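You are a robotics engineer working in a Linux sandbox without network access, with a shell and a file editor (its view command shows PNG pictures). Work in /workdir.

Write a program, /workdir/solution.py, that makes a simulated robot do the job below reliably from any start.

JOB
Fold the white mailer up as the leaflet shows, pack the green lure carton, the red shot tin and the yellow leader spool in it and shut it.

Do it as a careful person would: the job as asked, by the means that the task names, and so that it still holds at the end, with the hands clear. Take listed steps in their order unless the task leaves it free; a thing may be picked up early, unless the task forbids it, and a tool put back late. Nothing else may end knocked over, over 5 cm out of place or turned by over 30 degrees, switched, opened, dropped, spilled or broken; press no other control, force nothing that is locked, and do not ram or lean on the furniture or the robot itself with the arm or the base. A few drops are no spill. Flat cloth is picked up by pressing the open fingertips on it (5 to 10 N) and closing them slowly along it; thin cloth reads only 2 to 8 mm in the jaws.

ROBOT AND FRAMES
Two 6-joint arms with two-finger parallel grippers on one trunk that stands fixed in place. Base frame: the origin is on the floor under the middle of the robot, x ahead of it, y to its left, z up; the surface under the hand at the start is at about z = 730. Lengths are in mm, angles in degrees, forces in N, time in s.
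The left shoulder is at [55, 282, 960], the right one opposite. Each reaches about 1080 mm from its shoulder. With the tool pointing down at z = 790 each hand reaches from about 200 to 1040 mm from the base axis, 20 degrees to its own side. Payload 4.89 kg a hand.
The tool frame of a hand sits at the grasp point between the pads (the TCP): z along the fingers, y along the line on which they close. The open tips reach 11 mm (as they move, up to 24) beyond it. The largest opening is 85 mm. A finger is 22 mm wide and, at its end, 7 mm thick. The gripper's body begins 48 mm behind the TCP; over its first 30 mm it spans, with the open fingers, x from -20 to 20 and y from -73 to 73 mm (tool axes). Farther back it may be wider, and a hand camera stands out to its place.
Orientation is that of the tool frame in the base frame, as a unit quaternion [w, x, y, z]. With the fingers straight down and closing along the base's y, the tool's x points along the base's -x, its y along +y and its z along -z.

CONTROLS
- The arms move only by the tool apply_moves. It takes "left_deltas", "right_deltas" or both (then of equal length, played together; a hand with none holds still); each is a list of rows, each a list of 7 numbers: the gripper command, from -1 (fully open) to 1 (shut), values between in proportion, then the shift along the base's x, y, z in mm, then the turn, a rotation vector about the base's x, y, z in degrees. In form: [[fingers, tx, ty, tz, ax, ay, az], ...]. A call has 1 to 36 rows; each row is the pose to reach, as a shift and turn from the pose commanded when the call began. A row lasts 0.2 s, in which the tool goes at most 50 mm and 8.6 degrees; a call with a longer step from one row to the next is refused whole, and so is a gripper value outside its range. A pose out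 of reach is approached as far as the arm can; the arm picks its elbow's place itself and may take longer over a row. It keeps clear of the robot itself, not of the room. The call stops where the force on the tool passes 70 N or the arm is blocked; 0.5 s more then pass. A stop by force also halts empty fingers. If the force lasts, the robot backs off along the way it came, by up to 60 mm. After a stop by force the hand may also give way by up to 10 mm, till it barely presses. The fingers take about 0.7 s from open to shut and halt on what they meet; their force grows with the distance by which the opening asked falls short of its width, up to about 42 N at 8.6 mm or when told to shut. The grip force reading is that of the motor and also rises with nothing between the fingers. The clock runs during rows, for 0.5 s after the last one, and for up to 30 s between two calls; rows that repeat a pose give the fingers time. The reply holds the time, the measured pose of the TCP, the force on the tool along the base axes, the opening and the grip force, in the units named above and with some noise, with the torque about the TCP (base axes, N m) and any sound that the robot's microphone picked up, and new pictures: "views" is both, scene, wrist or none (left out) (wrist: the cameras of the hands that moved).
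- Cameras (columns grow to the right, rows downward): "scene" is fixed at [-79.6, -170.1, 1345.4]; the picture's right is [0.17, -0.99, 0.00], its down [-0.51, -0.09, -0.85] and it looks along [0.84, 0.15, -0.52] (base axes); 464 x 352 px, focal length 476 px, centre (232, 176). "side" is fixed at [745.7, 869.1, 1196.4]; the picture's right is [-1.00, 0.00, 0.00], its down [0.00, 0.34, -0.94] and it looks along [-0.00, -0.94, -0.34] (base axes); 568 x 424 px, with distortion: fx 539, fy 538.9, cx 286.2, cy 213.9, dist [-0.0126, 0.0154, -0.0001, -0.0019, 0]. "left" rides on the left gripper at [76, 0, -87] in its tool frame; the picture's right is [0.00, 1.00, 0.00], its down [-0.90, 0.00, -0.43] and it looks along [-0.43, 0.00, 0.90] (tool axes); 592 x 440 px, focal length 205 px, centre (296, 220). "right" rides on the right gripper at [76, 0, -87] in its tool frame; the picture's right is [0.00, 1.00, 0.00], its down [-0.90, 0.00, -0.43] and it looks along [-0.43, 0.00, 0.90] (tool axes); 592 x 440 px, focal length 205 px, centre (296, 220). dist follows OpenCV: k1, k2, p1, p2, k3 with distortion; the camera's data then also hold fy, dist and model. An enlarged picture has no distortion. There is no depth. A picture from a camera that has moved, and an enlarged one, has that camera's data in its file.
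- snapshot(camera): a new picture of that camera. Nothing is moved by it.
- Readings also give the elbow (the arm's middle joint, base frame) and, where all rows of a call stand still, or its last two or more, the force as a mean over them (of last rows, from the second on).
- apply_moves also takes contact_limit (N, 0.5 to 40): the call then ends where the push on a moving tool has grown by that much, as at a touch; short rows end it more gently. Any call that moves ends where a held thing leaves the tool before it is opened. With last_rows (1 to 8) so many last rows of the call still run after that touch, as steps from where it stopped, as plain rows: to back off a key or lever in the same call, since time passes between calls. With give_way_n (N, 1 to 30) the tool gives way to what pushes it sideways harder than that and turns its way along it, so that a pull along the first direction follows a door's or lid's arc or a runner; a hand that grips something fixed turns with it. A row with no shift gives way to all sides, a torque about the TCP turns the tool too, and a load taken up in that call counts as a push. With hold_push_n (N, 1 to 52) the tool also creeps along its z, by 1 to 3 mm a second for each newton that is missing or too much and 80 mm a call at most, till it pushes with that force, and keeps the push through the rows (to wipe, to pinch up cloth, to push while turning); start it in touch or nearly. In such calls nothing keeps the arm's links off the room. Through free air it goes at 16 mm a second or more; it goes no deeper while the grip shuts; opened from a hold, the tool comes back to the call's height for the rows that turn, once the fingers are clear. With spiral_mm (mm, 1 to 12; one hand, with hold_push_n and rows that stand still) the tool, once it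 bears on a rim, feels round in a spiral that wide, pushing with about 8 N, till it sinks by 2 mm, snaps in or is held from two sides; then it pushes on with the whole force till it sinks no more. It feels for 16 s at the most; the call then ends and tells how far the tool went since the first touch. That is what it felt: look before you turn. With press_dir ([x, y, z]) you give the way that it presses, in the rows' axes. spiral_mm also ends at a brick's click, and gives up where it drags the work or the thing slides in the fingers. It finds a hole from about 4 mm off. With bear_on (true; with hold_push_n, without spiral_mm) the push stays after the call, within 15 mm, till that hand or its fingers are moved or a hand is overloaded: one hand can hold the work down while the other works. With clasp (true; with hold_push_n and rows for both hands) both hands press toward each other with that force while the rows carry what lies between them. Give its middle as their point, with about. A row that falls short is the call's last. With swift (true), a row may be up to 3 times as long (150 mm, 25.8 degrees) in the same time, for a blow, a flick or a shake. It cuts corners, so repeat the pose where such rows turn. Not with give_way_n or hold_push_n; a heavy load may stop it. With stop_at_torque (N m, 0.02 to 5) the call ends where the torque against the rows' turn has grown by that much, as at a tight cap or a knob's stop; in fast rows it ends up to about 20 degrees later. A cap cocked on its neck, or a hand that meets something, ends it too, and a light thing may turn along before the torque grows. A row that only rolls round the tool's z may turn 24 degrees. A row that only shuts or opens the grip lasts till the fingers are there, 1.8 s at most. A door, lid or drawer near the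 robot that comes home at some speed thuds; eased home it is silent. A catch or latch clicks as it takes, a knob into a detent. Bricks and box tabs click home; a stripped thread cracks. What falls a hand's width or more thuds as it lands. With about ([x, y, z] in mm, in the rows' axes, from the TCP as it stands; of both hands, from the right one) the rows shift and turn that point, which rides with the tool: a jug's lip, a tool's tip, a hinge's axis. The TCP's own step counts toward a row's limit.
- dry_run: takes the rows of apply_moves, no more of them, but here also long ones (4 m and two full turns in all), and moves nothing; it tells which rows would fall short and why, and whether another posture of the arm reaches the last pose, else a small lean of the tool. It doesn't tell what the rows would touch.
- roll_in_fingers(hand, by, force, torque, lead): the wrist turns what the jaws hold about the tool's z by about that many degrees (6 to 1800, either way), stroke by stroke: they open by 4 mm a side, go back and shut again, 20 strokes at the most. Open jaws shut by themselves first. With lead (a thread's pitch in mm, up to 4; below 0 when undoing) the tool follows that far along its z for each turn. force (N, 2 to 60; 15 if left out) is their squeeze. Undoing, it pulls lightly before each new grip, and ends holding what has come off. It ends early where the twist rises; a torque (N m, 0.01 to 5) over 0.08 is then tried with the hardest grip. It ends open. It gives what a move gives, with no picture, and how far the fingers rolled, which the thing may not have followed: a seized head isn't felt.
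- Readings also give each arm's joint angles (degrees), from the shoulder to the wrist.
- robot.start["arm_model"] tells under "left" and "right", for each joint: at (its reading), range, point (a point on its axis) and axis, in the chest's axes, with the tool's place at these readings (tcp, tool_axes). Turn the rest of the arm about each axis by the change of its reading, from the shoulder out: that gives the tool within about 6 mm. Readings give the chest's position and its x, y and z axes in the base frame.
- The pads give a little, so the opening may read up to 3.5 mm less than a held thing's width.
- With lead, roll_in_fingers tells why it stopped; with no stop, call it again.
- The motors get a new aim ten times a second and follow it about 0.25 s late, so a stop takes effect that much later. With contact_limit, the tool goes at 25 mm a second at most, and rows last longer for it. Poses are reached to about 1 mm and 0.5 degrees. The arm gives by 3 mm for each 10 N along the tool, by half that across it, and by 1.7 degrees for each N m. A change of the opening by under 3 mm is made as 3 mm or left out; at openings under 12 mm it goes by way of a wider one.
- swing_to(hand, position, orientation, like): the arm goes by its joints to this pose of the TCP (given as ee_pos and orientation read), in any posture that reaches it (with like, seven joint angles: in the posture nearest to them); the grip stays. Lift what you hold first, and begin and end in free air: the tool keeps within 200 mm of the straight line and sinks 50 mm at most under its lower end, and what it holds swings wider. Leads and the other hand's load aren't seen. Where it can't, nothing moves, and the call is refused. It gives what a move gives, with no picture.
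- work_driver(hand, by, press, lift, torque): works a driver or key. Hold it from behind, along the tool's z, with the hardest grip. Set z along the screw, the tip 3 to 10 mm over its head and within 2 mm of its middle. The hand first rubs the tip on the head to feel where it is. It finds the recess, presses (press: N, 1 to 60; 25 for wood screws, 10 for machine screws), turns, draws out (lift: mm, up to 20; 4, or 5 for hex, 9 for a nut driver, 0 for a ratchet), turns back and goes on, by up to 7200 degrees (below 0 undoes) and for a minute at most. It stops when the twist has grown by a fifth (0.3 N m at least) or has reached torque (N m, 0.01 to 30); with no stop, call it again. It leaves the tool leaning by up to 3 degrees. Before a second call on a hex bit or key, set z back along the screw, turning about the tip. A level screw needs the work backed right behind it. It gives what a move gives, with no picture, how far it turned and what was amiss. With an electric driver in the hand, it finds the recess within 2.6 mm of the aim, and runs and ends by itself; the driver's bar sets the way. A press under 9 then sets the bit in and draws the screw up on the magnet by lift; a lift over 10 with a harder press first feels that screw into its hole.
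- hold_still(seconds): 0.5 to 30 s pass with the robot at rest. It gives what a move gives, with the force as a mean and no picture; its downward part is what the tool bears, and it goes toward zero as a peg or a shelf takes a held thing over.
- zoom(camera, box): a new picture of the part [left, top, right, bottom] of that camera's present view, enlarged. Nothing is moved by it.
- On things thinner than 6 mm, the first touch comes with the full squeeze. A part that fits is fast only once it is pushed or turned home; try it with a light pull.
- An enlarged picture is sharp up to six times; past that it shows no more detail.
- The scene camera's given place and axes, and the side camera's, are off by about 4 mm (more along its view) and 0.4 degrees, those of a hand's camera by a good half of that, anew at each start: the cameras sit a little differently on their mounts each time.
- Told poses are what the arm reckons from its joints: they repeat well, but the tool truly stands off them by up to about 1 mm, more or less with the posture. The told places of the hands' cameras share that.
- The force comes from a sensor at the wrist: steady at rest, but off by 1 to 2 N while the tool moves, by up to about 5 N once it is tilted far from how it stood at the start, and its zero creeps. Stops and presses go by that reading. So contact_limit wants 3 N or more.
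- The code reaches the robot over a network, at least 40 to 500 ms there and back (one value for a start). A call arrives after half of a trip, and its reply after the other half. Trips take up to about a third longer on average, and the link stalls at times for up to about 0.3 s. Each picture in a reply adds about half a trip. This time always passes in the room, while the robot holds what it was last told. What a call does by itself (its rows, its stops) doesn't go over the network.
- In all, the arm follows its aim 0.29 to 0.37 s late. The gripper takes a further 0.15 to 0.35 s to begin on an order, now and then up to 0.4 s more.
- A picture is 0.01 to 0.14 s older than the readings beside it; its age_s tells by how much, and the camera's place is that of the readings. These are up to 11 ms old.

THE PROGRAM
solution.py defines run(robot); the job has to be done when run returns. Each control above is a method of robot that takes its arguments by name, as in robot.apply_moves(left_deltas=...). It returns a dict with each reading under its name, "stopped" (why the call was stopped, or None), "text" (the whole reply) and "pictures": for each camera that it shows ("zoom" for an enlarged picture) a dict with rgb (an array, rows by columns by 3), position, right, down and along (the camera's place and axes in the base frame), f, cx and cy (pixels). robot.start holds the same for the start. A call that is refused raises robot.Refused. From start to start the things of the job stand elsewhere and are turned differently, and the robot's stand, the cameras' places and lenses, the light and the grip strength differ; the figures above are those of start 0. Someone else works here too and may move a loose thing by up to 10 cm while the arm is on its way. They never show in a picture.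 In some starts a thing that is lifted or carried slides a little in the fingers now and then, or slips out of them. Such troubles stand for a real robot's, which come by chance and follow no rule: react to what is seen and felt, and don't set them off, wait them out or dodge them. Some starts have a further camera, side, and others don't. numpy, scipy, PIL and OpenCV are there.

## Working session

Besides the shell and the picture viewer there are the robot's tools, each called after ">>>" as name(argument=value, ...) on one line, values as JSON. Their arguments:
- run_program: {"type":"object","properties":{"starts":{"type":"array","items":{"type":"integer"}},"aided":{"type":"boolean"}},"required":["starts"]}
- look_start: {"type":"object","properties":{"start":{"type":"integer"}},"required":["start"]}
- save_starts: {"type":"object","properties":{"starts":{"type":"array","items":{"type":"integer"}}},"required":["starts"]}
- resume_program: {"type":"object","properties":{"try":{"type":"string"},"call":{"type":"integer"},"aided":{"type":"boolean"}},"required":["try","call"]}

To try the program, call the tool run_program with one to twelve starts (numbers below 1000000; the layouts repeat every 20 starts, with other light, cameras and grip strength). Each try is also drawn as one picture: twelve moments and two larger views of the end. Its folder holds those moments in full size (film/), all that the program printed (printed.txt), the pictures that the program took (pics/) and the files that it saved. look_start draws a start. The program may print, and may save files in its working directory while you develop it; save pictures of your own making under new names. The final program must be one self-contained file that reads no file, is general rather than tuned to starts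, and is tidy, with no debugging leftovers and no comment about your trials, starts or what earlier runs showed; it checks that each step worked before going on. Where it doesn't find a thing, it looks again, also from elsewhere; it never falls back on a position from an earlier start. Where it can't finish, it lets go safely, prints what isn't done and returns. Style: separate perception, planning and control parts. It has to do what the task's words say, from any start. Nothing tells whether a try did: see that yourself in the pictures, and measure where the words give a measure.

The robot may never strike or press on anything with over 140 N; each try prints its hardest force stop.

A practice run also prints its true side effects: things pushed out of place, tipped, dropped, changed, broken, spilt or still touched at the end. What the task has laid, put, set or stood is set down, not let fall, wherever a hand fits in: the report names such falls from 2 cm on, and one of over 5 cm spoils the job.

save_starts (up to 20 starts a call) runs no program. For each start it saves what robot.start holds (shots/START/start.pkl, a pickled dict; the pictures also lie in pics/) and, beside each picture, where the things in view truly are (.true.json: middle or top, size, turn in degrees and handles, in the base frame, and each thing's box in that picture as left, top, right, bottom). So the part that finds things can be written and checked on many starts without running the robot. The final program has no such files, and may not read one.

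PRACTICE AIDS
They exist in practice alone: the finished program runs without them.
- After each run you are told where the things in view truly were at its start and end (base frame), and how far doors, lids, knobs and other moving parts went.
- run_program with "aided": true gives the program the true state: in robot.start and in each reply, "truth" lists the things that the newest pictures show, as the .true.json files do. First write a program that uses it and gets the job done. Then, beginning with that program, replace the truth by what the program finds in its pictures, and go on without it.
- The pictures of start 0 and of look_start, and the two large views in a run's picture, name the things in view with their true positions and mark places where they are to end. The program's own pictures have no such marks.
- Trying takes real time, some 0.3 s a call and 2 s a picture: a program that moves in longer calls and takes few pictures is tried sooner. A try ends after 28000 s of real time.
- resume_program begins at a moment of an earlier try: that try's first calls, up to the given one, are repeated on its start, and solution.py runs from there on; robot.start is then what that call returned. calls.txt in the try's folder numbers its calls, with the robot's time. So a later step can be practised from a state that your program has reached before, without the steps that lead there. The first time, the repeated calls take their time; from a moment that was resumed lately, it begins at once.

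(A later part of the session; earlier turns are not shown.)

```bash
cd /workdir; cat src/a_base.py src/b_see.py
```

```text
"""Fold the white mailer, pack the carton, the tin and the spool in it, and shut it.

Parts: geometry and the model of the mailer, perception, planning, control.

Lengths are in mm and angles in degrees. The mailer's own frame has its origin on the table under the middle of the
mailer's floor, x toward its right wall, y toward its lid and z up. A hand's pose is the place of its shut fingertips
and the matrix of its tool axes.
"""
import re
from collections import namedtuple
from contextlib import suppress
from itertools import pairwise, product

import cv2
import numpy as np
from scipy.spatial.transform import Rotation

# ======================================================================================================================
# Geometry and the model of the mailer
# ======================================================================================================================

X, Y, Z = np.eye(3)
TABLE = 730.0
LEFT, RIGHT = -1, 1
NAME = {LEFT: 'left', RIGHT: 'right'}


def vec(*values):
    return np.array(values, float)


def unit(v):
    return v / np.linalg.norm(v, axis=-1, keepdims=True)


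def cos_sin(angle):
    return np.cos(np.radians(angle)), np.sin(np.radians(angle))


def heading(angle):
    return vec(*cos_sin(angle), 0)


def bearing(v):
    return np.degrees(np.arctan2(v[..., 1], v[..., 0]))


def wrap(angle, period=360):
    return (angle + period / 2) % period - period / 2


def rot(axis, angle):
    x, y, z = unit(np.asarray(axis, float))
    cross = np.array([[0, -z, y], [z, 0, -x], [-y, x, 0]])
    c, s = cos_sin(angle)
    return np.eye(3) + s * cross + (1 - c) * cross @ cross


def box_distance(*gaps):
    """Distance from a box, negative inside it, from the gaps to its faces along each axis."""
    gaps = np.array(np.broadcast_arrays(*gaps))
    return np.linalg.norm(np.maximum(gaps, 0), axis=0) + np.minimum(gaps.max(0), 0)


class Frame:
    """A place on the table and a turn about the vertical, in the base frame."""

    def __init__(self, x, y, yaw):
        self.x, self.y, self.yaw = x, y, yaw
        self.origin, self.axes = vec(x, y, TABLE), rot(Z, yaw)

    def to_base(self, points):
        return points @ self.axes.T + self.origin

    def from_base(self, points):
        return (points - self.origin) @ self.axes

    def moved(self, dx, dy, turn=0.0):
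        return Frame(*self.to_base(vec(dx, dy, 0))[:2], self.yaw + turn)

    def offset(self, other):
        """Shift and turn that lead from this frame to the other."""
        return vec(*self.from_base(other.origin)[:2], wrap(other.yaw - self.yaw))

    def gap(self, other):
        return np.linalg.norm(self.origin - other.origin)

    def distance(self, other):
        """How far apart two frames of the mailer are, counting a turn by the way its edges go."""
        return np.linalg.norm(self.offset(other) * (1, 1, 2.5))


MID = 1.5                       # half the card's thickness: the creases turn about its middle
HX, HY = 93.2, 56.4             # the creases round the floor
WALL, STRIP = 63.0, 6.7         # height of the walls, width of a side wall's top
LID, TUCK = 109.6, 56.5         # lengths of the lid and of its tuck flap
LID_X, EAR_X = 82.0, 90.0       # the creases of the lid's wings and of the ears
RIM = MID + WALL

Panel = namedtuple('Panel', 'parent hinge outward outline')


def part(kind, side):
    return f'{NAME[side]} {kind}'


def make_panels():
    """The panels of the flat blank: what each hangs on, a point on its crease, its way out, its outline."""
    def arc(x, y, radius, start, end):
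        return [(x + radius * c, y + radius * s) for c, s in zip(*cos_sin(np.linspace(start, end, 6)))]

    def both(half):
        return half + [(-x, y) for x, y in half[::-1]]

    wall, lid = HY + WALL, HY + WALL + LID
    top, inner = HX + WALL, HX + WALL + STRIP
    ear = [(EAR_X, 58.9), (141, 58.9), (141, 102.4), (117, 115.4), (EAR_X, 116.9)]
    wing = [(LID_X, 122), (103, 128.3), (121, 144), (135, 168), (135, 204), (LID_X, 221.6)]
    tab = [(inner, 53.5), (223.5, 50.5), (223.5, 40), (226.5, 39), (226.5, 20), (223.5, 19)]
    panels = {
        'floor': Panel(None, None, None, both([(HX, -HY), (HX, HY)])),
        'front': Panel('floor', -HY * Y, -Y, both([(EAR_X, -HY), (EAR_X, -wall)] + arc(0, -wall, 10.5, 0, 80))),
        'back': Panel('floor', HY * Y, Y, both([(EAR_X, HY), (EAR_X, wall)])),
        'lid': Panel('back', wall * Y, Y, both([(LID_X, wall), (LID_X, lid)])),
        'tuck': Panel('lid', lid * Y, Y, both([(77, lid)] + arc(55, lid + TUCK - 22, 22, 0, 90)))}
    for side in (LEFT, RIGHT):
        for kind, parent, crease, outline in (
                ('front ear', 'front', EAR_X, [(x, -y) for x, y in ear]),
                ('back ear', 'back', EAR_X, ear),
                ('wing', 'lid', LID_X, wing),
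                ('outer', 'floor', HX, [(HX, -57.5), (top, -57.5), (top, 57.5), (HX, 57.5)]),
                ('top', part('outer', side), top, [(top, -55), (inner, -55), (inner, 55), (top, 55)]),
                ('inner', part('top', side), inner, tab + [(x, -y) for x, y in tab[::-1]])):
            panels[part(kind, side)] = Panel(parent, side * crease * X, side * X, [(side * x, y) for x, y in outline])
    return panels


PANELS = make_panels()


def carried_by(name):
    """A panel and all that hang on it."""
    return [name] + [n for child, panel in PANELS.items() if panel.parent == name for n in carried_by(child)]


def fold_panels(angles):
    """Rotations and shifts that take each panel from the flat blank to its place at these crease angles."""
    placed = {}
    for name, panel in PANELS.items():
        if panel.parent is None:
            placed[name] = np.eye(3), np.zeros(3)
            continue
        turn, hinge = rot(np.cross(panel.outward, Z), angles.get(name, 0)), panel.hinge + MID * Z
        base_turn, base_shift = placed[panel.parent]
        placed[name] = base_turn @ turn, base_turn @ (hinge - turn @ hinge) + base_shift
    return np.array([p[0] for p in placed.values()]), np.array([p[1] for p in placed.values()])


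class Mailer:
    """What is believed of the mailer: its frame and the angles of its creases (0 is flat)."""

    def __init__(self, frame, angles=()):
        self.frame, self.angles = frame, dict(angles)

    def loose(self):
        """The creases that have been bent and are free to spring."""
        locked = part('outer', RIGHT) in self.angles
        return [name for name in ('back', 'lid', 'tuck') if name in self.angles and not (locked and name == 'back')]


def card_points(angles):
    """Points round all panels at these crease angles, in the mailer's frame."""
    points = []
    for panel, turn, shift in zip(PANELS.values(), *fold_panels(angles)):
        corners = np.insert(panel.outline, 2, MID, 1)
        for a, b in zip(corners, np.roll(corners, -1, 0)):
            points += list(np.linspace(a, b, int(np.linalg.norm(b - a) / 35) + 1, endpoint=False) @ turn.T + shift)
    return np.array(points)


Item = namedtuple('Item', 'name colour patch length width height is_round')     # patch: least area of its colour
ITEMS = (Item('green lure carton', 'green', 250, 105, 36, 17, False),
         Item('red shot tin', 'red', 700, 64, 44, 16, False),
         Item('yellow leader spool', 'yellow', 1000, 52, 52, 16, True))


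def item_outline(item):
    """Points round an item's foot, in its own frame."""
    if item.is_round:
        return np.array([heading(a) * item.width / 2 for a in range(0, 360, 15)])
    return np.array([(x * item.length / 2, y * item.width / 2, 0) for x, y in ((1, 1), (-1, 1), (-1, -1), (1, -1))])


# ======================================================================================================================
# Perception
# ======================================================================================================================

class View:
    """A picture with its camera. `mount` is a shift (mm) and a turn (degrees) of the camera in its own axes."""

    def __init__(self, camera, picture):
        self.camera, self.data = camera, picture
        self.rgb = np.asarray(picture['rgb'], np.float32)
        self.position = np.asarray(picture['position'], float)
        self.axes = np.array([picture['right'], picture['down'], picture['along']], float)
        self.blue = cv2.GaussianBlur(self.rgb[..., 2], (0, 0), 0.5)

    def eye(self, mount):
        return self.position + mount[:3] @ self.axes

    def project(self, points, mount):
        """Pixels of points in the base frame; those behind the camera land far outside the picture."""
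        local = (points - self.eye(mount)) @ self.axes.T
        local = local - np.cross(np.radians(mount[3:6]), local)
        depth = np.maximum(local[..., 2], 1e-3)
        x, y = np.clip(local[..., 0] / depth, -3, 3), np.clip(local[..., 1] / depth, -3, 3)
        data = self.data
        if data.get('dist') is not None:
            k1, k2, p1, p2, k3 = data['dist']
            r2 = np.minimum(x * x + y * y, 1.5)
            gain = 1 + k1 * r2 + k2 * r2 ** 2 + k3 * r2 ** 3
            x, y = x * gain + 2 * p1 * x * y + p2 * (r2 + 2 * x * x), y * gain + 2 * p2 * x * y + p1 * (r2 + 2 * y * y)
        return np.stack([data['cx'] + data['f'] * x, data['cy'] + data.get('fy', data['f']) * y], -1) - 0.5

    def contains(self, pixels, border=3):
        height, width = self.blue.shape
        return np.all((pixels > border) & (pixels < (width - 1 - border, height - 1 - border)), -1)


def sample(image, pixels):
    """The image's values at a two-dimensional array of pixels; 0 outside."""
    return cv2.remap(image, np.ascontiguousarray(pixels, np.float32), None, cv2.INTER_LINEAR)


def colours(rgb):
    """Masks of the colours that matter here."""
    red, green, blue = np.moveaxis(rgb, -1, 0) + 1
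    g, b = green / red, blue / red
    return {'wood': (red > 35) & (g > 0.36) & (g < 0.72) & (g - b > 0.19) & (g - b < 0.54),
            'white': (blue > 85) & (b > 0.72) & (b < 1.25) & (g > 0.84) & (g < 1.15),
            'red': (red > 60) & (g < 0.62) & (g - b < 0.17),
            'yellow': (red > 70) & (g < 1.2) & (g - b > 0.56),
            'green': (green > 18) & (g > 1.35) & (green > 0.95 * blue),
            'dark': rgb.max(-1) < 35}


class Grid:
    """A raster over the table, in the base frame."""

    def __init__(self, low, high, step):
        self.low, self.step = np.asarray(low, float), step
        self.xy = np.stack(np.meshgrid(*(np.arange(a, b, step) for a, b in zip(low, high))), -1).astype(float)

    def at(self, height):
        return np.dstack([self.xy, np.full(self.xy.shape[:2], TABLE + height)])

    def cells(self, points):
        return (points[..., :2] - self.low) / self.step

    def filled(self, outlines):
        mask = np.zeros(self.xy.shape[:2], np.uint8)
        for outline in outlines:
            cv2.fillPoly(mask, [np.round(self.cells(outline) * 16).astype(np.int32)], 1, shift=4)
        return mask


def paint(outlines, yaw, step, radius):
    """A square mask, centred on the origin, of outlines turned by yaw."""
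    half = int(radius / step) * step
    turn = rot(Z, yaw)[:2, :2]
    return Grid((-half, -half), (half + 1, half + 1), step).filled([np.array(o)[:, :2] @ turn.T for o in outlines])


def outline_match(evidence, outlines, yaws, step, radius, band):
    """The cell and yaw at which the evidence is highest just inside the outlines and lowest just outside; the score."""
    best = (-np.inf, None, None)
    for yaw in yaws:
        body = paint(outlines, yaw, step, radius)
        inner, outer = body - cv2.erode(body, None, iterations=band), cv2.dilate(body, None, iterations=band) - body
        kernel = (inner / inner.sum() - outer / outer.sum()).astype(np.float32)
        score = cv2.filter2D(evidence, -1, kernel, borderType=cv2.BORDER_CONSTANT) / 2
        if score.max() > best[0]:
            best = float(score.max()), np.unravel_index(score.argmax(), score.shape), yaw
    return best


class Outline:
    """Points along the edges of all panels, and which of them a camera can make out."""

    def __init__(self):
        self.labels = np.full((620, 620), -1, np.int16)
        for index, panel in enumerate(PANELS.values()):
            self.labels[paint([panel.outline], 0, 1, 310)[:620, :620] > 0] = index
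        names = list(PANELS)
        parents = np.array([names.index(p.parent) if p.parent else -2 for p in PANELS.values()] + [-2])
        points, normals, owners = [], [], []
        for index, panel in enumerate(PANELS.values()):
            corners = np.array(panel.outline, float)
            sense = np.sign(cv2.contourArea(corners.astype(np.float32), True))
            for a, b in zip(corners, np.roll(corners, -1, 0)):
                count = max(int(np.linalg.norm(b - a) / 5), 1)
                points += [(*(a + (b - a) * (k + 0.5) / count), MID) for k in range(count)]
                normals += [sense * unit(vec(b[1] - a[1], a[0] - b[0], 0))] * count
                owners += [index] * count
        self.points, self.normals, self.owners = np.array(points), np.array(normals), np.array(owners)
        beside = self.label(self.points + 1.2 * self.normals)
        self.crease = (parents[beside] == self.owners) | (parents[self.owners] == beside)

    def label(self, points):
        cells = np.clip(np.round(points[..., :2]).astype(int) + 310, 0, 619)
        return self.labels[cells[..., 1], cells[..., 0]]

    def first_hit(self, eye, points, turns, shifts):
        """How far along the rays from the eye through the points the first panel lies (1 is at the point)."""
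        start = np.einsum('pi,pij->pj', eye - shifts, turns)[:, None]
        rays = (points - eye) @ turns
        reach = (MID - start[..., 2]) / np.where(abs(rays[..., 2]) < 1e-6, 1e-6, rays[..., 2])
        on_panel = self.label(start + np.clip(reach, -9, 9)[..., None] * rays) == np.arange(len(turns))[:, None]
        return np.where(on_panel & (reach > 0), reach, np.inf).min(0)

    def seen(self, mailer, eye, only=None):
        """Edges where white card ends for this eye: (panel, point and direction on the flat blank, a point inside)."""
        keep = slice(None) if only is None else np.isin(self.owners, [list(PANELS).index(n) for n in only])
        owners, points, normals, crease = self.owners[keep], self.points[keep], self.normals[keep], self.crease[keep]
        turns, shifts = fold_panels(mailer.angles)
        eye = mailer.frame.from_base(eye)
        toward = unit(np.einsum('ni,nij->nj', eye - shifts[owners], turns[owners]) - points)
        along = np.cross(Z, normals)
        across = unit(np.cross(along, toward)) * np.sign(toward[:, 2:])
        edge = points + MID * np.where(crease[:, None], across, np.sign(toward[:, 2:]) * Z)

        def hit(flat):
            return self.first_hit(eye, np.einsum('nij,nj->ni', turns[owners], flat) + shifts[owners], turns, shifts)

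        open_to_view = (hit(edge - 2.5 * normals) > 0.975) & (hit(edge + 2 * across) > 0.975)
        silhouette = np.isinf(hit(edge + 3 * across))
        cut_face = ~crease & (np.sum(toward * normals, 1) > 0.35)
        good = open_to_view & (abs(toward[:, 2]) > 0.12) & (silhouette | cut_face)
        return owners[good], edge[good], along[good], (edge - across)[good]


Edges = namedtuple('Edges', 'view owners points pixels normals')


class Eyes:
    """Finds the mailer and the items in pictures, and learns how the hands' cameras sit on their mounts."""

    MOUNT_SPREAD = vec(2, 2, 2, 0.3, 0.3, 0.3)
    BLOOM = 0.4                 # pixels by which white spills over its edge

    def __init__(self):
        self.outline = Outline()
        self.mounts = {camera: np.zeros(6) for camera in ('left', 'right', 'scene', 'side')}

    def from_above(self, view, points):
        """The view's colour masks at a raster of points."""
        pixels = view.project(points, self.mounts[view.camera])
        masks = colours(sample(view.rgb, pixels))
        inside = view.contains(pixels, 1)
        return {name: mask & inside for name, mask in masks.items()} | {'seen': inside & ~masks['dark']}

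    def find_blank(self, views):
        """The frame in which the flat blank's outline best parts white from wood."""
        grid = Grid((0, -800), (1200, 800), 6)
        masks = [self.from_above(view, grid.at(2 * MID)) for view in views]
        wood, white = (sum(m[name].astype(np.float32) for m in masks) for name in ('wood', 'white'))
        evidence = (white - wood) / np.maximum(white + wood, 1)
        _, cell, yaw = outline_match(evidence, [p.outline for p in PANELS.values()], range(0, 360, 4), 6, 330, 2)
        return Frame(*grid.xy[cell], yaw)

    def find_item(self, item, views, table):
        """The frame of an item on the table, or None. Its colour finds it, its outline against the wood places it."""
        best, on_table = (0.45, None), table.inside(table.grid.at(0)) > -20
        for view in views:
            spots = self.from_above(view, table.grid.at(item.height))[item.colour] & on_table
            count, _, stats, middles = cv2.connectedComponentsWithStats(spots.astype(np.uint8))
            for index in sorted(range(1, count), key=lambda i: -stats[i, cv2.CC_STAT_AREA])[:3]:
                if stats[index, cv2.CC_STAT_AREA] * table.grid.step ** 2 > 300:
                    spot = table.grid.low + middles[index] * table.grid.step
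                    best = max(best, self.place_item(item, view, spot), key=lambda found: found[0])
        return best[1]

    def in_tray(self, item, views, frame):
        """Whether the item's colour shows within the walls of the tray that stands in this frame."""
        grid = Grid((-84, -54), (84, 54), 3)
        points = frame.to_base(grid.at(30) - TABLE * Z)
        return any(self.from_above(view, points)[item.colour].sum() * grid.step ** 2 > item.patch for view in views)

    def place_item(self, item, view, spot):
        """How well the item's outline fits near a spot, and where."""
        grid = Grid(spot - item.length - 10, spot + item.length + 10, 2)
        top, waist = (self.from_above(view, grid.at(item.height * share)) for share in (1, 0.4))
        own = top[item.colour] | top['white'] | top['yellow'] if item.colour == 'green' else top[item.colour]
        bare = top['wood'] | waist['wood']
        evidence = (own & ~bare) - 1.0 * bare - 0.5 * (~own & ~bare & top['seen'])
        yaws = [0] if item.is_round else range(0, 180, 3)
        radius = 0.7 * item.length + 10
        score, cell, yaw = outline_match(np.float32(evidence), [item_outline(item)], yaws, grid.step, radius, 4)
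        frame = Frame(*grid.xy[cell], yaw)
        share = top[item.colour][grid.filled([frame.to_base(item_outline(item))]) > 0].mean()
        return score * (share > (0.15 if item.colour == 'green' else 0.55)), frame

    @staticmethod
    def placed(mailer, owners, points):
        turns, shifts = fold_panels(mailer.angles)
        return mailer.frame.to_base(np.einsum('nij,nj->ni', turns[owners], points) + shifts[owners])

    def expected_edges(self, mailer, view, only=None):
        """Where the mailer's edges should be in the view, leaving out those that the black hands hide."""
        mount = self.mounts[view.camera]
        owners, points, along, inside = self.outline.seen(mailer, view.eye(mount), only)
        pixels, ahead, inner = (view.project(self.placed(mailer, owners, p), mount)
                                for p in (points, points + along, inside))
        normals = unit((ahead - pixels)[:, ::-1] * (1, -1) + 1e-9)
        normals *= np.sign(np.sum(normals * (pixels - inner), 1))[:, None]
        keep = view.contains(pixels)
        if keep.any():
            around = sample(view.rgb, pixels[:, None] + normals[:, None] * vec(-5, -2.5)[:, None])
            keep &= around.max((1, 2)) > 32
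        return Edges(view, owners[keep], points[keep], pixels[keep], normals[keep])

    @staticmethod
    def contrast(edges, reach):
        """How sharply white ends (0 to 1) at offsets across the edges; also the offsets and the blue's slope there."""
        offsets = np.arange(-reach - 1.5, reach + 1.6, 0.5)
        blue = sample(edges.view.blue, edges.pixels[:, None] + edges.normals[:, None] * offsets[:, None])
        inside, outside = blue[:, :-6], np.minimum(blue[:, 5:-1], blue[:, 6:])
        strength = np.clip(np.log((inside + 12) / (outside + 12)) / 0.6, 0, 1) * (inside > 45)
        return strength, offsets[3:-3], blue[:, 2:-4] - blue[:, 4:-2]

    def found_edges(self, edges, reach):
        """The edges moved to where the picture has them; those without a clear step there are left out."""
        if not len(edges.pixels):
            return edges
        strength, offsets, slope = self.contrast(edges, reach)
        peaks = (slope[:, 1:-1] >= slope[:, :-2]) & (slope[:, 1:-1] > slope[:, 2:]) & (slope[:, 1:-1] > 6)
        merit = peaks * strength[:, 1:-1] * (1 - 0.3 * abs(offsets[1:-1]) / reach)
        rows, best = np.arange(len(merit)), merit.argmax(1) + 1
        before, peak, after = (slope[rows, best + k] for k in (-1, 0, 1))
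        offset = offsets[best] + 0.25 * (after - before) / np.maximum(2 * peak - before - after, 1e-3)
        keep = merit.max(1) > 0.35
        pixels = edges.pixels + edges.normals * (offset[:, None] - self.BLOOM)
        return Edges(edges.view, edges.owners[keep], edges.points[keep], pixels[keep], edges.normals[keep])

    def fit(self, mailer, views, creases=(), reaches=(8, 4, 2.5), calibrate=False):
        """Fits the mailer's frame and the named creases to the views' edges, with `calibrate` the mounts too."""
        cameras = sorted({view.camera for view in views}) if calibrate else []
        spread = np.concatenate([(30, 30, 10), [8] * len(creases)] + [self.MOUNT_SPREAD] * len(cameras))
        prior = np.concatenate([(0, 0, 0), [mailer.angles.get(c, 0) for c in creases], np.zeros(6 * len(cameras))])
        values = np.concatenate([prior[:3 + len(creases)]] + [self.mounts[c] for c in cameras])

        def unpack(v):
            mounts = dict(zip(cameras, v[3 + len(creases):].reshape(-1, 6)))
            return Mailer(mailer.frame.moved(*v[:3]), mailer.angles | dict(zip(creases, v[3:]))), self.mounts | mounts

        def errors(v, found):
            guess, mounts = unpack(v)
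            return np.concatenate([
                np.sum((e.view.project(self.placed(guess, e.owners, e.points), mounts[e.view.camera]) - e.pixels)
                       * e.normals, 1) for e in found])

        for reach in reaches:
            guess, self.mounts = unpack(values)
            found = [self.found_edges(self.expected_edges(guess, view), reach) for view in views]
            error = errors(values, found)
            slopes = np.array([errors(values + step, found) - error for step in 0.01 * np.eye(len(values))]).T / 0.01
            change = np.zeros(len(values))
            for scale in np.geomspace(reach / 2, 0.6, 8):
                weights = 1 / (1 + ((error + slopes @ change) / scale) ** 2) / 4
                change = -np.linalg.solve((slopes.T * weights) @ slopes + np.diag(spread ** -2.0),
                                          (slopes.T * weights) @ error + (values - prior) / spread ** 2)
            values = values + change
        guess, self.mounts = unpack(values)
        return guess

    def support(self, mailer, views, only=None, reach=1.5):
        """For each expected edge point, how clearly the views show it (0 to 1)."""
        expected = [self.expected_edges(mailer, view, only) for view in views]
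        return np.concatenate([self.contrast(e, reach)[0].max(1) for e in expected if len(e.pixels)] + [np.zeros(0)])

    def agreement(self, mailer, views, only=None):
        """The share of the expected edges that the views show."""
        support = self.support(mailer, views, only)
        return support.sum() / (len(support) + 3)

    def merit(self, mailer, views, only=None, reach=1.5):
        """Expected edges that are there, weighed against those that are not."""
        return np.sum(self.support(mailer, views, only, reach) - 0.45)

    def search(self, mailer, views):
        """The mailer shifted and turned to the places where its outline best parts white from wood."""
        moves = np.array(list(product(range(-132, 133, 12), range(-132, 133, 12), range(-40, 41, 8))))
        frames, scores = [mailer.frame.moved(*move) for move in moves], 0
        axes, origins = np.array([f.axes.T for f in frames]), np.array([f.origin for f in frames])[:, None]
        for view in views:
            mount, masks = self.mounts[view.camera], colours(view.rgb)
            evidence = cv2.GaussianBlur(np.float32(masks['white']) - masks['wood'], (0, 0), 2)
            owners, edge, _, inside = (a[::4] for a in self.outline.seen(mailer, view.eye(mount)))
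            for sign in (1, -1):
                points = mailer.frame.from_base(self.placed(mailer, owners, edge + 8 * sign * (inside - edge)))
                scores = scores + sign * sample(evidence, view.project(points @ axes + origins, mount)).sum(1)
        for _ in range(3):
            best = scores.argmax()
            scores[np.linalg.norm((moves - moves[best]) * (1, 1, 2), axis=1) < 30] = -np.inf
            yield Mailer(frames[best], mailer.angles)

    def scan(self, mailer, views, crease):
        """The mailer with one crease at the angle that the views bear out best."""
        guesses = [Mailer(mailer.frame, mailer.angles | {crease: angle}) for angle in range(-50, 111, 4)]
        return max(guesses, key=lambda guess: self.merit(guess, views, carried_by(crease), 4))

    def track(self, mailer, views, doubtful):
        """The mailer as the views show it, even if it has been moved or doubtful creases are not as believed."""
        def better(old, guesses, only=None, lead=0.1):
            fitted = (self.fit(guess, views, creases, (10, 8, 5, 4, 2.5)) for guess in guesses)
            best = max(fitted, key=lambda m: self.merit(m, views))
            clear = self.agreement(best, views, only) > self.agreement(old, views, only) + lead
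            return best if clear and self.merit(best, views) > self.merit(old, views) + 6 else old

        creases = sorted({*doubtful, *mailer.loose()})
        found = self.fit(mailer, views, creases)
        if self.agreement(found, views) < 0.6:
            found = better(found, [mailer, *self.search(mailer, views)])
        for crease in doubtful:
            if self.agreement(found, views, carried_by(crease)) < 0.55:
                found = better(found, [self.scan(found, views, crease)], carried_by(crease), 0.3)
        return found


class Table:
    """The table's top and the leaflet that stands at its far edge, seen while the blank lies flat in the frame `home`.

    Both are rectangles in `frame`, which is `home` turned to lie along the table.
    """

    LEAFLET_LEAN = 0.45         # how far the leaflet recedes for each mm of height

    def __init__(self, eyes, views, home):
        def opened(mask, radius):
            disc = cv2.getStructuringElement(cv2.MORPH_ELLIPSE, (radius // 2 + 1,) * 2)
            return cv2.morphologyEx(mask.astype(np.uint8), cv2.MORPH_OPEN, disc)

        self.grid = grid = Grid(home.origin[:2] - 700, home.origin[:2] + 700, 4)
        masks = [eyes.from_above(view, grid.at(0)) for view in views]
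        wood, seen = (sum(m[name].astype(int) for m in masks) for name in ('wood', 'seen'))
        blank = grid.filled([home.to_base(np.insert(p.outline, 2, 0, 1)) for p in PANELS.values()])
        blank = cv2.dilate(blank, None, iterations=2) > 0
        bare = (wood >= 2) & (2 * wood > seen)
        labels = cv2.connectedComponents(opened(bare | blank, 16))[1]
        bare &= labels == labels[tuple(np.array(labels.shape) // 2)]
        near = bare & (np.linalg.norm(grid.at(0) - home.origin, axis=-1) < 360)
        turn = cv2.minAreaRect(grid.xy[near].astype(np.float32))[2] - home.yaw
        self.frame = home.moved(0, 0, wrap(turn, 90))
        x, y, _ = np.moveaxis(self.frame.from_base(grid.at(0)), -1, 0)
        self.low, self.high = vec(x[bare].min(), y[near].min()), vec(x[near].max(), y[near].max())
        covered = opened((self.inside(grid.at(0)) > 0) & (wood < 1 + seen // 4) & ~blank, 56) > 0
        self.leaflet = None
        if covered.any():
            self.leaflet = x[covered].min(), x[covered].max(), 2 * np.median(y[covered]) - self.high[1]

    def inside(self, points):
        """How far points of the base frame lie inside the table's edge."""
        local = self.frame.from_base(points)[..., :2]
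        return np.minimum(local - self.low, self.high - local).min(-1)

    def from_neighbours(self, points):
        """How far points lie before the table's far edge and its left end, beyond which other furniture stands."""
        x, y, _ = np.moveaxis(self.frame.from_base(points), -1, 0)
        return self.high[1] - y, x - self.low[0]

    def from_leaflet(self, points):
        x, y, z = np.moveaxis(self.frame.from_base(points), -1, 0)
        if self.leaflet is None:
            return np.full(x.shape, np.inf)
        left, right, front = self.leaflet
        return box_distance(np.maximum(left - x, x - right), (front + self.LEAFLET_LEAN * z - y) * 0.9)
```

```bash
cd /workdir; cat src/c_plan.py
```

```text
# ======================================================================================================================
# Planning: the hands' paths, in the mailer's frame. Paths for a side are laid out on the right and mirrored.
# ======================================================================================================================

TIP, WRIST = 24.0, 266.0        # from the shut fingertips back to the TCP and to the wrist
RIGHTWARD, BACKWARD, LEFTWARD, FORWARD = 0, 90, 180, -90
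LID_HINGE = vec(0, 58.6, RIM)
SET_ROWS = 11                   # rows for which a crease is held over-folded


class Way(namedtuple('Way', 'tip axes width', defaults=(0,))):
    """A pose of a hand and the opening of its jaws."""

    def moved(self, *offset):
        return self._replace(tip=self.tip + vec(*offset))

    def at_height(self, height):
        return self._replace(tip=vec(*self.tip[:2], height))

    def drawn_back(self, distance):
        return self.moved(*(-distance * self.axes[:, 2]))

    def opened(self, width):
        return self._replace(width=width)

    def turned(self, turn, about):
        return Way(about + turn @ (self.tip - about), turn @ self.axes, self.width)

    def turn_to(self, goal):
        """The rotation vector that leads to the goal's axes."""
        return Rotation.from_matrix(goal.axes @ self.axes.T).as_rotvec(degrees=True)

    def toward(self, goal, share):
        turn = Rotation.from_rotvec(share * self.turn_to(goal), degrees=True).as_matrix()
        return Way(self.tip + share * (goal.tip - self.tip), turn @ self.axes, goal.width)

    def tcp(self):
        return self.tip - TIP * self.axes[:, 2]

    def in_base(self, frame):
        return Way(frame.to_base(self.tip), frame.axes @ self.axes, self.width)

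    def out_of_base(self, frame):
        return Way(frame.from_base(self.tip), frame.axes.T @ self.axes, self.width)

    def on(self, side):
        flip = vec(side, 1, 1)
        return Way(self.tip * flip, flip[:, None] * self.axes * vec(1, side, 1), self.width)


def on(side, path):
    return [way.on(side) for way in path]


def over_and_back(fold, back_to):
    """A fold, held while the crease takes its set, and the same way back as far as one of its poses."""
    return fold + fold[-1:] * SET_ROWS + fold[back_to:-1][::-1]


def upright(camera, lean_x=0, lean_y=0):
    """Tool axes with the fingers down and the camera toward a heading, then the body leaning toward +x and +y."""
    axes = np.column_stack([heading(camera), np.cross(-Z, heading(camera)), -Z])
    lean = np.hypot(lean_x, lean_y)
    return rot(vec(-lean_y, lean_x, 0), lean) @ axes if lean else axes


def at(x, y, z, camera, lean_x=0, lean_y=0, width=0):
    return Way(vec(x, y, z), upright(camera, lean_x, lean_y), width)


def shortfall(width):
    """How far the fingertips stay behind the shut ones at this opening."""
    return 56.75 - np.sqrt(57.15 ** 2 - (width / 2 - 5.6) ** 2)


def pad_at(point, axes, width, toward):
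    """The pose that puts the inner edge of the open fingertip that lies toward a direction on a point."""
    across = axes[:, 1] * np.sign(axes[:, 1] @ toward)
    return Way(point + axes[:, 2] * shortfall(width) - across * width / 2, axes, width)


def along_panel(outward, angle, up=Z):
    """For a panel folded by an angle: the way out from its crease, and the normal of its outer face."""
    c, s = cos_sin(angle)
    return c * outward + s * up, s * outward - c * up


def on_face(hinge, outward, radius, angle, off=MID):
    out, normal = along_panel(outward, angle)
    return hinge + radius * out + off * normal


def finger_corners(back):
    """Corners of the shut gripper's cross-section at a distance behind the fingertips, in tool axes."""
    x, y = 11 if back <= 40 else 19.5, np.interp(back, (7, 7.01, 40, 48, 80), (6.5, 13, 13, 30, 60))
    return list(product((-x, x), (-y, y), [-back]))


FINGERS = np.vstack([finger_corners(back) for back in (*range(101), 7.01)])


def touching(hinge, out, normal, radius, axes, length, depth=100, gap=MID):
    """The pose in which the first `depth` mm of the shut fingers touch a panel, their tips `radius` from its crease."""
    points = FINGERS[-FINGERS[:, 2] <= depth] @ axes.T
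    points = points[radius + points @ out <= length]
    return Way(hinge + radius * out + normal * (gap + np.max(-points @ normal)), axes)


SURVEY = ({LEFT: at(-150, -10, 180, LEFTWARD, width=85), RIGHT: at(110, 50, 170, RIGHTWARD, width=85)},
          {LEFT: at(-130, -20, 150, FORWARD, width=85), RIGHT: at(110, 30, 150, FORWARD, width=85)})
OVER = {LEFT: at(-150, -50, 170, -135, width=85), RIGHT: at(180, 40, 170, RIGHTWARD, width=85)}


# ---- Front and back wall ---------------------------------------------------------------------------------------------

FRONT_GRIP = at(-30, -HY, 30, LEFTWARD, -15)
DRAG = at(0, 45, 9, RIGHTWARD)
PRESS_FLOOR = at(-8, 40, 9, RIGHTWARD, 26, 24)
PRESS_BACK = at(60, 106, 10, RIGHTWARD, 28, 22)
BACK_OVERFOLD = 164


def leaned(grip, angle):
    """The hand that pinches the front wall, with the wall leaning outward by an angle."""
    return grip.turned(rot(X, angle), vec(0, -HY, MID))


def front_grasp(angle):
    """The left hand takes the front wall that stands at an angle, and sets it upright."""
    grip = leaned(FRONT_GRIP, 90 - angle)
    upward = [leaned(FRONT_GRIP, lean) for lean in np.linspace(90 - angle, 0, 6)]
    return [grip.drawn_back(60).opened(36)] * 2 + [grip.opened(36)] + [grip] * 4 + upward


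def front_lift():
    """A pad drags the front wall's edge up by friction; the jaws then straddle the wall. Gives the four legs."""
    hinge, axes = vec(*FRONT_GRIP.tip[:2], MID), upright(LEFTWARD, 0, -5)
    edge = hinge - vec(0, WALL, MID)

    def pad(point, axes=axes):
        return pad_at(point, axes, 60, -Y)

    def peel(angle):
        preload = np.interp(angle, (20, 90), (12, 7.5))
        return pad(on_face(hinge, -Y, WALL - preload, angle, 0) - Z * (MID + 2.5) * cos_sin(angle)[0])

    approach = [pad(edge + vec(0, -6, 90)), pad(edge + vec(0, -6, 6))]
    catch = [pad(edge + vec(0, y, -2.5)) for y in (-5, -2)] + [peel(a) for a in (0, 0, 0, 3, 6, 10, 15, 22)]
    swing = [peel(a) for a in (32, 45, 58, 70, 80, 90)]
    straddle = [pad(on_face(hinge, -Y, r, a) - drop * Z) for r, a, drop in
                ((63, 70, 0), (68, 50, 0), (76, 36, 0), (76, 22, 0), (63, 42, 12))]
    straddle += [pad(on_face(hinge, -Y, WALL, 62) - 20 * Z, FRONT_GRIP.axes), FRONT_GRIP.opened(60)]
    return approach, catch, swing, straddle + [FRONT_GRIP] * 4


def floor_swing(grip, angle, lean):
    """The left hand with the floor swung up about the back crease; at the top the hand leans forward by `lean`."""
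    c, s = cos_sin(angle)
    return leaned(grip, lean * angle / 98).moved(0, 2 * HY * (1 - c), 2 * HY * s)


def on_back(radius, angle, off, lean):
    """The right hand's fingertips on the back wall's outer face."""
    return Way(on_face(vec(25, HY, MID), Y, radius, angle, off), upright(RIGHTWARD, 0, lean))


def back_fold(start):
    """The right hand lifts the lid from `start` degrees and over-folds the back wall. Gives the four legs."""
    hinge, length = vec(35, HY, MID), WALL + LID + TUCK

    def under_edge(angle, lean, beyond=0):
        axes = upright(RIGHTWARD, 0, lean)
        finger = 26 * axes[:, 2] + 11 * np.sign(axes[1, 1]) * axes[:, 1]
        return Way(on_face(hinge, Y, length - 3 + beyond, angle, 0) + finger, axes)

    first = under_edge(start - 8, 0, 14)
    approach = [first.moved(100, 0, 50), first.moved(60, 0, 0), first]
    lift = [under_edge(a, lean) for a, lean in ((start - 4, 0), (46, 0), (56, 8), (66, 18)) if a >= start - 4]
    lift += [touching(hinge, *along_panel(Y, a), r, upright(RIGHTWARD, 0, lean), length) for r, a, lean in
             ((203, 74, 27), (202, 82, 35), (198, 88, 42), (150, 90, 42), (100, 92, 42), (52, 94, 42))]
    over = [on_back(*k) for k in ((55, 115, 6, 42), (56, 130, 5, 40), (56, 142, 4, 36), (56, 152, 4, 34),
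                                  (56, BACK_OVERFOLD, 4, 34))]
    release = [on_back(*k) for k in ((56, 140, 4, 38), (55, 120, 6, 44), (52, 100, 8, 50), (46, 80, 14, 58))]
    return approach, lift, over, release + [at(110, 110, 30, RIGHTWARD, 20, 54), at(165, 110, 35, -15, 26, 30)]


# ---- Ears and side walls ---------------------------------------------------------------------------------------------

def ear_way(end, angle, radius, height, camera, lean_x, lean_y, gap=MID):
    """Shut fingers on the back (end 1) or front (end -1) ear, folded by an angle."""
    hinge, axes = vec(EAR_X, end * HY + 0.1 * height * (end > 0), height), upright(camera, lean_x, lean_y)
    return touching(hinge, *along_panel(X, angle, -end * Y), radius, axes, 51, 54 - height, gap).at_height(height)


def back_ear(side):
    fold = [ear_way(1, *k) for k in (
        (-44, 46, 32, -30, 32, -16, 6), (-20, 46, 30, -30, 30, -18), (0, 46, 26, -30, 30, -18),
        (30, 44, 20, -40, 26, -16), (60, 42, 16, -55, 20, -14),
        (90, 40, 12, -70, 12, -12), (120, 38, 10, -85, 6, -12), (145, 38, 10, -90, 4, -12), (172, 38, 10, -90, 4, -12))]
    leave = [at(112, 12, 14, FORWARD, 8, -5), at(122, 0, 75, FORWARD, 5)]
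    approach = [fold[0].moved(60, -15, 55)] * 3 + [fold[0].moved(50, 4, 14), fold[0].moved(25, 4, 6)]
    return on(side, approach + over_and_back(fold, 5) + leave)


def front_ear(side):
    fold = [ear_way(-1, *k) for k in (
        (-12, 40, 28, -90, 5, 0, 6), (0, 40, 26, -90, 5, 0), (30, 40, 22, -90, 5, 0), (60, 40, 20, -90, 5, 0),
        (90, 38, 18, -90, 5, 0), (120, 36, 16, -90, 5, 4), (145, 36, 16, -90, 5, 10), (168, 36, 16, -90, 5, 12))]
    leave = [at(115, -20, 22, FORWARD, 5)] + [at(150, -30, 110, FORWARD, 5, -5)] * 2
    return on(side, [fold[0].moved(0, 0, 47)] + over_and_back(fold, 4) + leave)


def holding_side(side):
    return at(EAR_X, 0, 30, FORWARD).on(side)


def side_raise(side, grip):
    """The other hand tips the mailer so that the fingers get under the flat side flap, which they raise and bend over.

    Gives the legs as pairs of paths, for the working and the holding hand.
    """
    if side == RIGHT:
        pivot, axis, tip = vec(0, HY, MID), -X, 33

        def holder(share):
            front = vec(0, -HY, MID)
            return grip.moved(*(pivot + rot(axis, tip * share) @ (front - pivot) - front))
    else:
        pivot, axis, tip = vec(-HX, 0, 0), -Y, 10

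        def holder(share):
            return grip.on(LEFT).turned(rot(axis, tip * share), pivot).on(LEFT)

    hinge = vec(HX, 0, MID)

    def under_edge(share, angle, radius=103):
        axes = upright(FORWARD, 0, -38)
        edge = pivot + rot(axis, tip * share) @ (on_face(hinge - 52 * Y, X, radius, angle) - pivot)
        return Way(edge + 22 * axes[:, 2] + 11 * axes[:, 0] + 10 * X, axes)

    def on_flap(angle, lean, y, radius=108):
        return touching(hinge + y * Y, *along_panel(X, angle), radius, upright(FORWARD, 0, -lean), 130, 30)

    def bend(angle, lean, y, radius=42):
        c, s = cos_sin(angle / 2)
        crease = vec(HX - STRIP * s, y, RIM + STRIP * c)
        return touching(crease, *along_panel(X, 90 + angle), radius, upright(FORWARD, 0, -lean), 61, 30)

    start = under_edge(1, 0)
    enter = [Way(vec(190, -70, 130), start.axes)] + [start.moved(0, y, z) for y, z in ((-35, 10), (-35, -9), (0, -9))]
    stages = ((0.94, 3), (0.76, 12), (0.52, 24), (0.24, 37), (0, 50))
    over = [under_edge(0, 64, 112), on_flap(78, 36, -38, 102), on_flap(92, 30, -30),
            bend(25, 24, -22), bend(45, 16, -14), bend(62, 8, -6), bend(78, 0, 0, 40)]
    return ((on(side, enter), [holder(0), holder(1)]),
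            (on(side, [under_edge(*k) for k in stages]), [holder(share) for share, _ in stages]),
            (on(side, over), [holder(0)]))


def side_roll(side, height):
    """The jaws open over the bent flap, roll it in, and squeeze it against the ears. Gives the two legs."""
    def jaws(x, z, lean=0, width=None, squeeze=0):
        c, s = cos_sin(lean)
        width = width or (95 - x + min(37, 66 - z) * s) / c
        return pad_at(vec(x, 0, z), upright(FORWARD, -lean), width, -X).opened(width - squeeze)

    roll = [jaws(49, height, 0, width) for width in (8, 16, 24, 32, 40, 48, 56, 62, 66, 66)]
    roll += [jaws(*k) for k in ((50, 56, 0, 66), (50, 55, 0, 60), (50, 54, 0, 53), (50, 52), (51, 45, 3), (52, 38, 6),
                                (56, 32, 10), *[(61, 27, 10)] * 3, (67, 25, 10), *[(72, 25, 10)] * 3)]
    squeeze = [jaws(77, 26, 9, squeeze=3)] * 4 + [jaws(81, 27, 5, squeeze=6)] * 4
    return on(side, roll), on(side, squeeze)


def side_seat(side, height):
    """The jaws close lightly on the rolled wall and slide down it, which drags its tabs into their slots."""
    grip = holding_side(side).moved(0, 0, height - 30).opened(7.5)
    return [grip] * 4 + [grip.moved(0, 0, -depth) for depth in (4, 8, 12, 15, 18, 20, 20, 20)]


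def side_top(side):
    """The jaws let go of the side wall, shut, and come down on its top."""
    grip, top = holding_side(side), at(88, 0, 67, FORWARD).on(side)
    return [grip.at_height(22).opened(20)] * 3 + [grip.at_height(80).opened(20)] + [top.at_height(80)] * 2 + [top]


def side_grasp(side):
    grip = holding_side(side)
    return [grip.moved(0, 0, 55).opened(30)] * 3 + [grip.opened(30)] + [grip] * 4


def slide(way, dx, dy, turn):
    """A hand goes along as the mailer is slid over the table, lifted just enough to run freely."""
    shares = np.linspace(0, 1, int(max(np.hypot(dx, dy) / 25, abs(turn) / 6)) + 2)
    path = [way.turned(rot(Z, turn * share), 0 * Z).moved(dx * share, dy * share, 4) for share in shares]
    return path + [path[-1].moved(0, 0, -4)] * 2


# ---- Items -----------------------------------------------------------------------------------------------------------

Grasp = namedtuple('Grasp', 'way span effort')
CARRY_LOW, CARRY_HIGH = 32, 88


def item_grasps(item):
    """Ways to take an item, in its own frame: the pose with the jaws open, the width they meet, how awkward it is."""
    grasps = []
    for camera in range(0, 360, 20 if item.is_round else 90):
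        span = item.length if camera % 180 else item.width
        if span > 70:
            continue
        tilts = [(0, -8, 14), (0, 8, 14)] if span < 50 else []
        for lean, tilt, play in [*product(range(-36, 37, 6), [0], (26, 14)), *tilts]:
            axes = rot(Z, camera) @ upright(RIGHTWARD, lean, tilt)
            height = 3.5 + 11 * cos_sin(abs(lean))[1] + (span + play) / 2 * cos_sin(abs(tilt))[1]
            way = Way(height * Z + axes[:, 2] * shortfall(span), axes, min(span + play, 85))
            effort = 0.3 * abs(lean) + 4 * abs(tilt) + 0.4 * (26 - play) + 0.2 * (span - item.width)
            grasps.append(Grasp(way, span, effort))
    return grasps


def in_mailer(grasp, turn, height):
    """The pose that holds the item in the mailer's middle, its foot at a height."""
    return grasp.way.turned(rot(Z, turn), 0 * Z).moved(0, 0, height).opened(grasp.span - 9)


# ---- Lid: here its angle is taken from the shut lid, and the tuck flap's from the lid's plane ------------------------

TOWARD_LID = at(160, 60, 260, RIGHTWARD, 12, 15, 60)
TOWARD_TUCK = at(150, -30, 230, RIGHTWARD, 20, -12, 40)
BESIDE_LID = at(165, -10, 190, -45, width=85)
BEFORE_LID = at(-40, -70, 250, LEFTWARD, width=85)


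def lid_turn(lid):
    return rot(X, 90 - lid)


def on_lid(lid, x, inward, radius):
    return LID_HINGE + lid_turn(lid) @ vec(x, -inward, radius)


def holding_tuck(side, lid, tuck=0, press=0):
    """A hand pinching the tuck flap from beyond its edge, pressing the lid toward its hinge by `press` mm."""
    turn = lid_turn(lid - tuck)
    return Way(on_lid(lid, 45, 0, LID - press) + turn @ (36 * Z), turn @ upright(RIGHTWARD, 20)).on(side)


def tuck_grasp(side, lid, width, tuck=0):
    grip = holding_tuck(side, lid, tuck)
    return [grip.moved(*(lid_turn(lid - tuck) @ (47 * Z))).opened(width)] * 2 + [grip.opened(width)] + [grip] * 4


def wing_fold(side, lid, start=0):
    """Gives the legs toward a wing that stands at `start` degrees, through its over-fold and away."""
    turn = lid_turn(lid)

    def push(angle, radius, lean_x, lean_y, gap=MID):
        out, normal = along_panel(turn @ X, angle, turn @ -Y)
        axes = turn @ upright(FORWARD, lean_x, -lean_y)
        return touching(on_lid(lid, LID_X, 0, 62), out, normal, radius, axes, 53, 28, gap)

    fold = [push(*k) for k in ((min(start - 12, -24), 42, 20, 0, 5), (0, 42, 20, 0), (30, 42, 20, 5), (60, 42, 20, 12),
                               (90, 40, 18, 20), (120, 40, 15, 28), (150, 40, 12, 34), (176, 40, 12, 36))]
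    approach = [at(160, 20, 230, FORWARD, 8), fold[0].moved(*(turn @ vec(40, 0, 60)))]
    leave = [push(65, 50, 20, 12, 6), Way(on_lid(lid, 150, 50, 130), fold[3].axes)]
    return on(side, approach), on(side, over_and_back(fold, 4)), on(side, leave)


BACKSTOP = [at(185, 40, 190, RIGHTWARD, 0, 0, 70), at(150, 130, 80, BACKWARD, 0, 42, 70),
            at(0, 110, 60, BACKWARD, 0, 42, 70), at(0, 64, 36, BACKWARD, 0, 42, 70)]
BACKSTOP_PLAY = 3               # how far the mailer slides before its back wall bears on the backstop


def tuck_fold():
    """The left hand twists the tuck flap in, brings the lid forward and lets go. Gives the two legs."""
    twist = [holding_tuck(LEFT, lid, tuck, 2) for lid, tuck in ((80, 12), (84, 30), (90, 48), (97, 66), (104, 84))]
    twist += [holding_tuck(LEFT, 110, 103, 2)] * 6
    back = [holding_tuck(LEFT, *k) for k in ((100, 92), (85, 76), (70, 62), (58, 52), (58, 52), (70, 56), (80, 56))]
    free = back[-1].opened(30)
    return twist, back + [free] * 3 + [free.moved(*(lid_turn(80 - 56) @ (44 * Z)))]


def astride(lid, tuck):
    """Open jaws astride the tuck's crease, one fingertip on the lid and one on the tuck flap."""
    on_top, on_tuck = on_lid(lid, 0, -MID, LID - 26), on_lid(lid, 0, 0, LID) + lid_turn(lid - tuck) @ vec(0, MID, 32)
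    width, across = np.linalg.norm(on_top - on_tuck), unit(on_top - on_tuck)
    if across[2] < 0:
        return pad_at(on_tuck, upright(LEFTWARD), min(width, 38), -Y)
    return pad_at(on_tuck, np.column_stack([-X, across, np.cross(-X, across)]), width, -Y)


def lid_shut(lid, tuck):
    """The left hand steers the tuck flap in behind the front wall and presses the lid down. Gives the three legs."""
    first = astride(lid, tuck)
    steer = [astride(*k) for k in ((74, 75), (65, 92), (55, 108), *[(45, 118)] * 4, (35, 120), *[(24, 116)] * 3)
             if k[0] < lid]
    press = [pad_at(on_lid(angle, 0, -MID, LID - 26), upright(LEFTWARD, 0, -lean), width, Y) for angle, lean, width in
             ((22, 20, 48), (16, 10, 54), (8, 5, 54), (0, 0, 54), *[(-2, 0, 54)] * 4)]
    return [first._replace(tip=BEFORE_LID.tip), first.moved(0, 0, 30), first], steer, press
```

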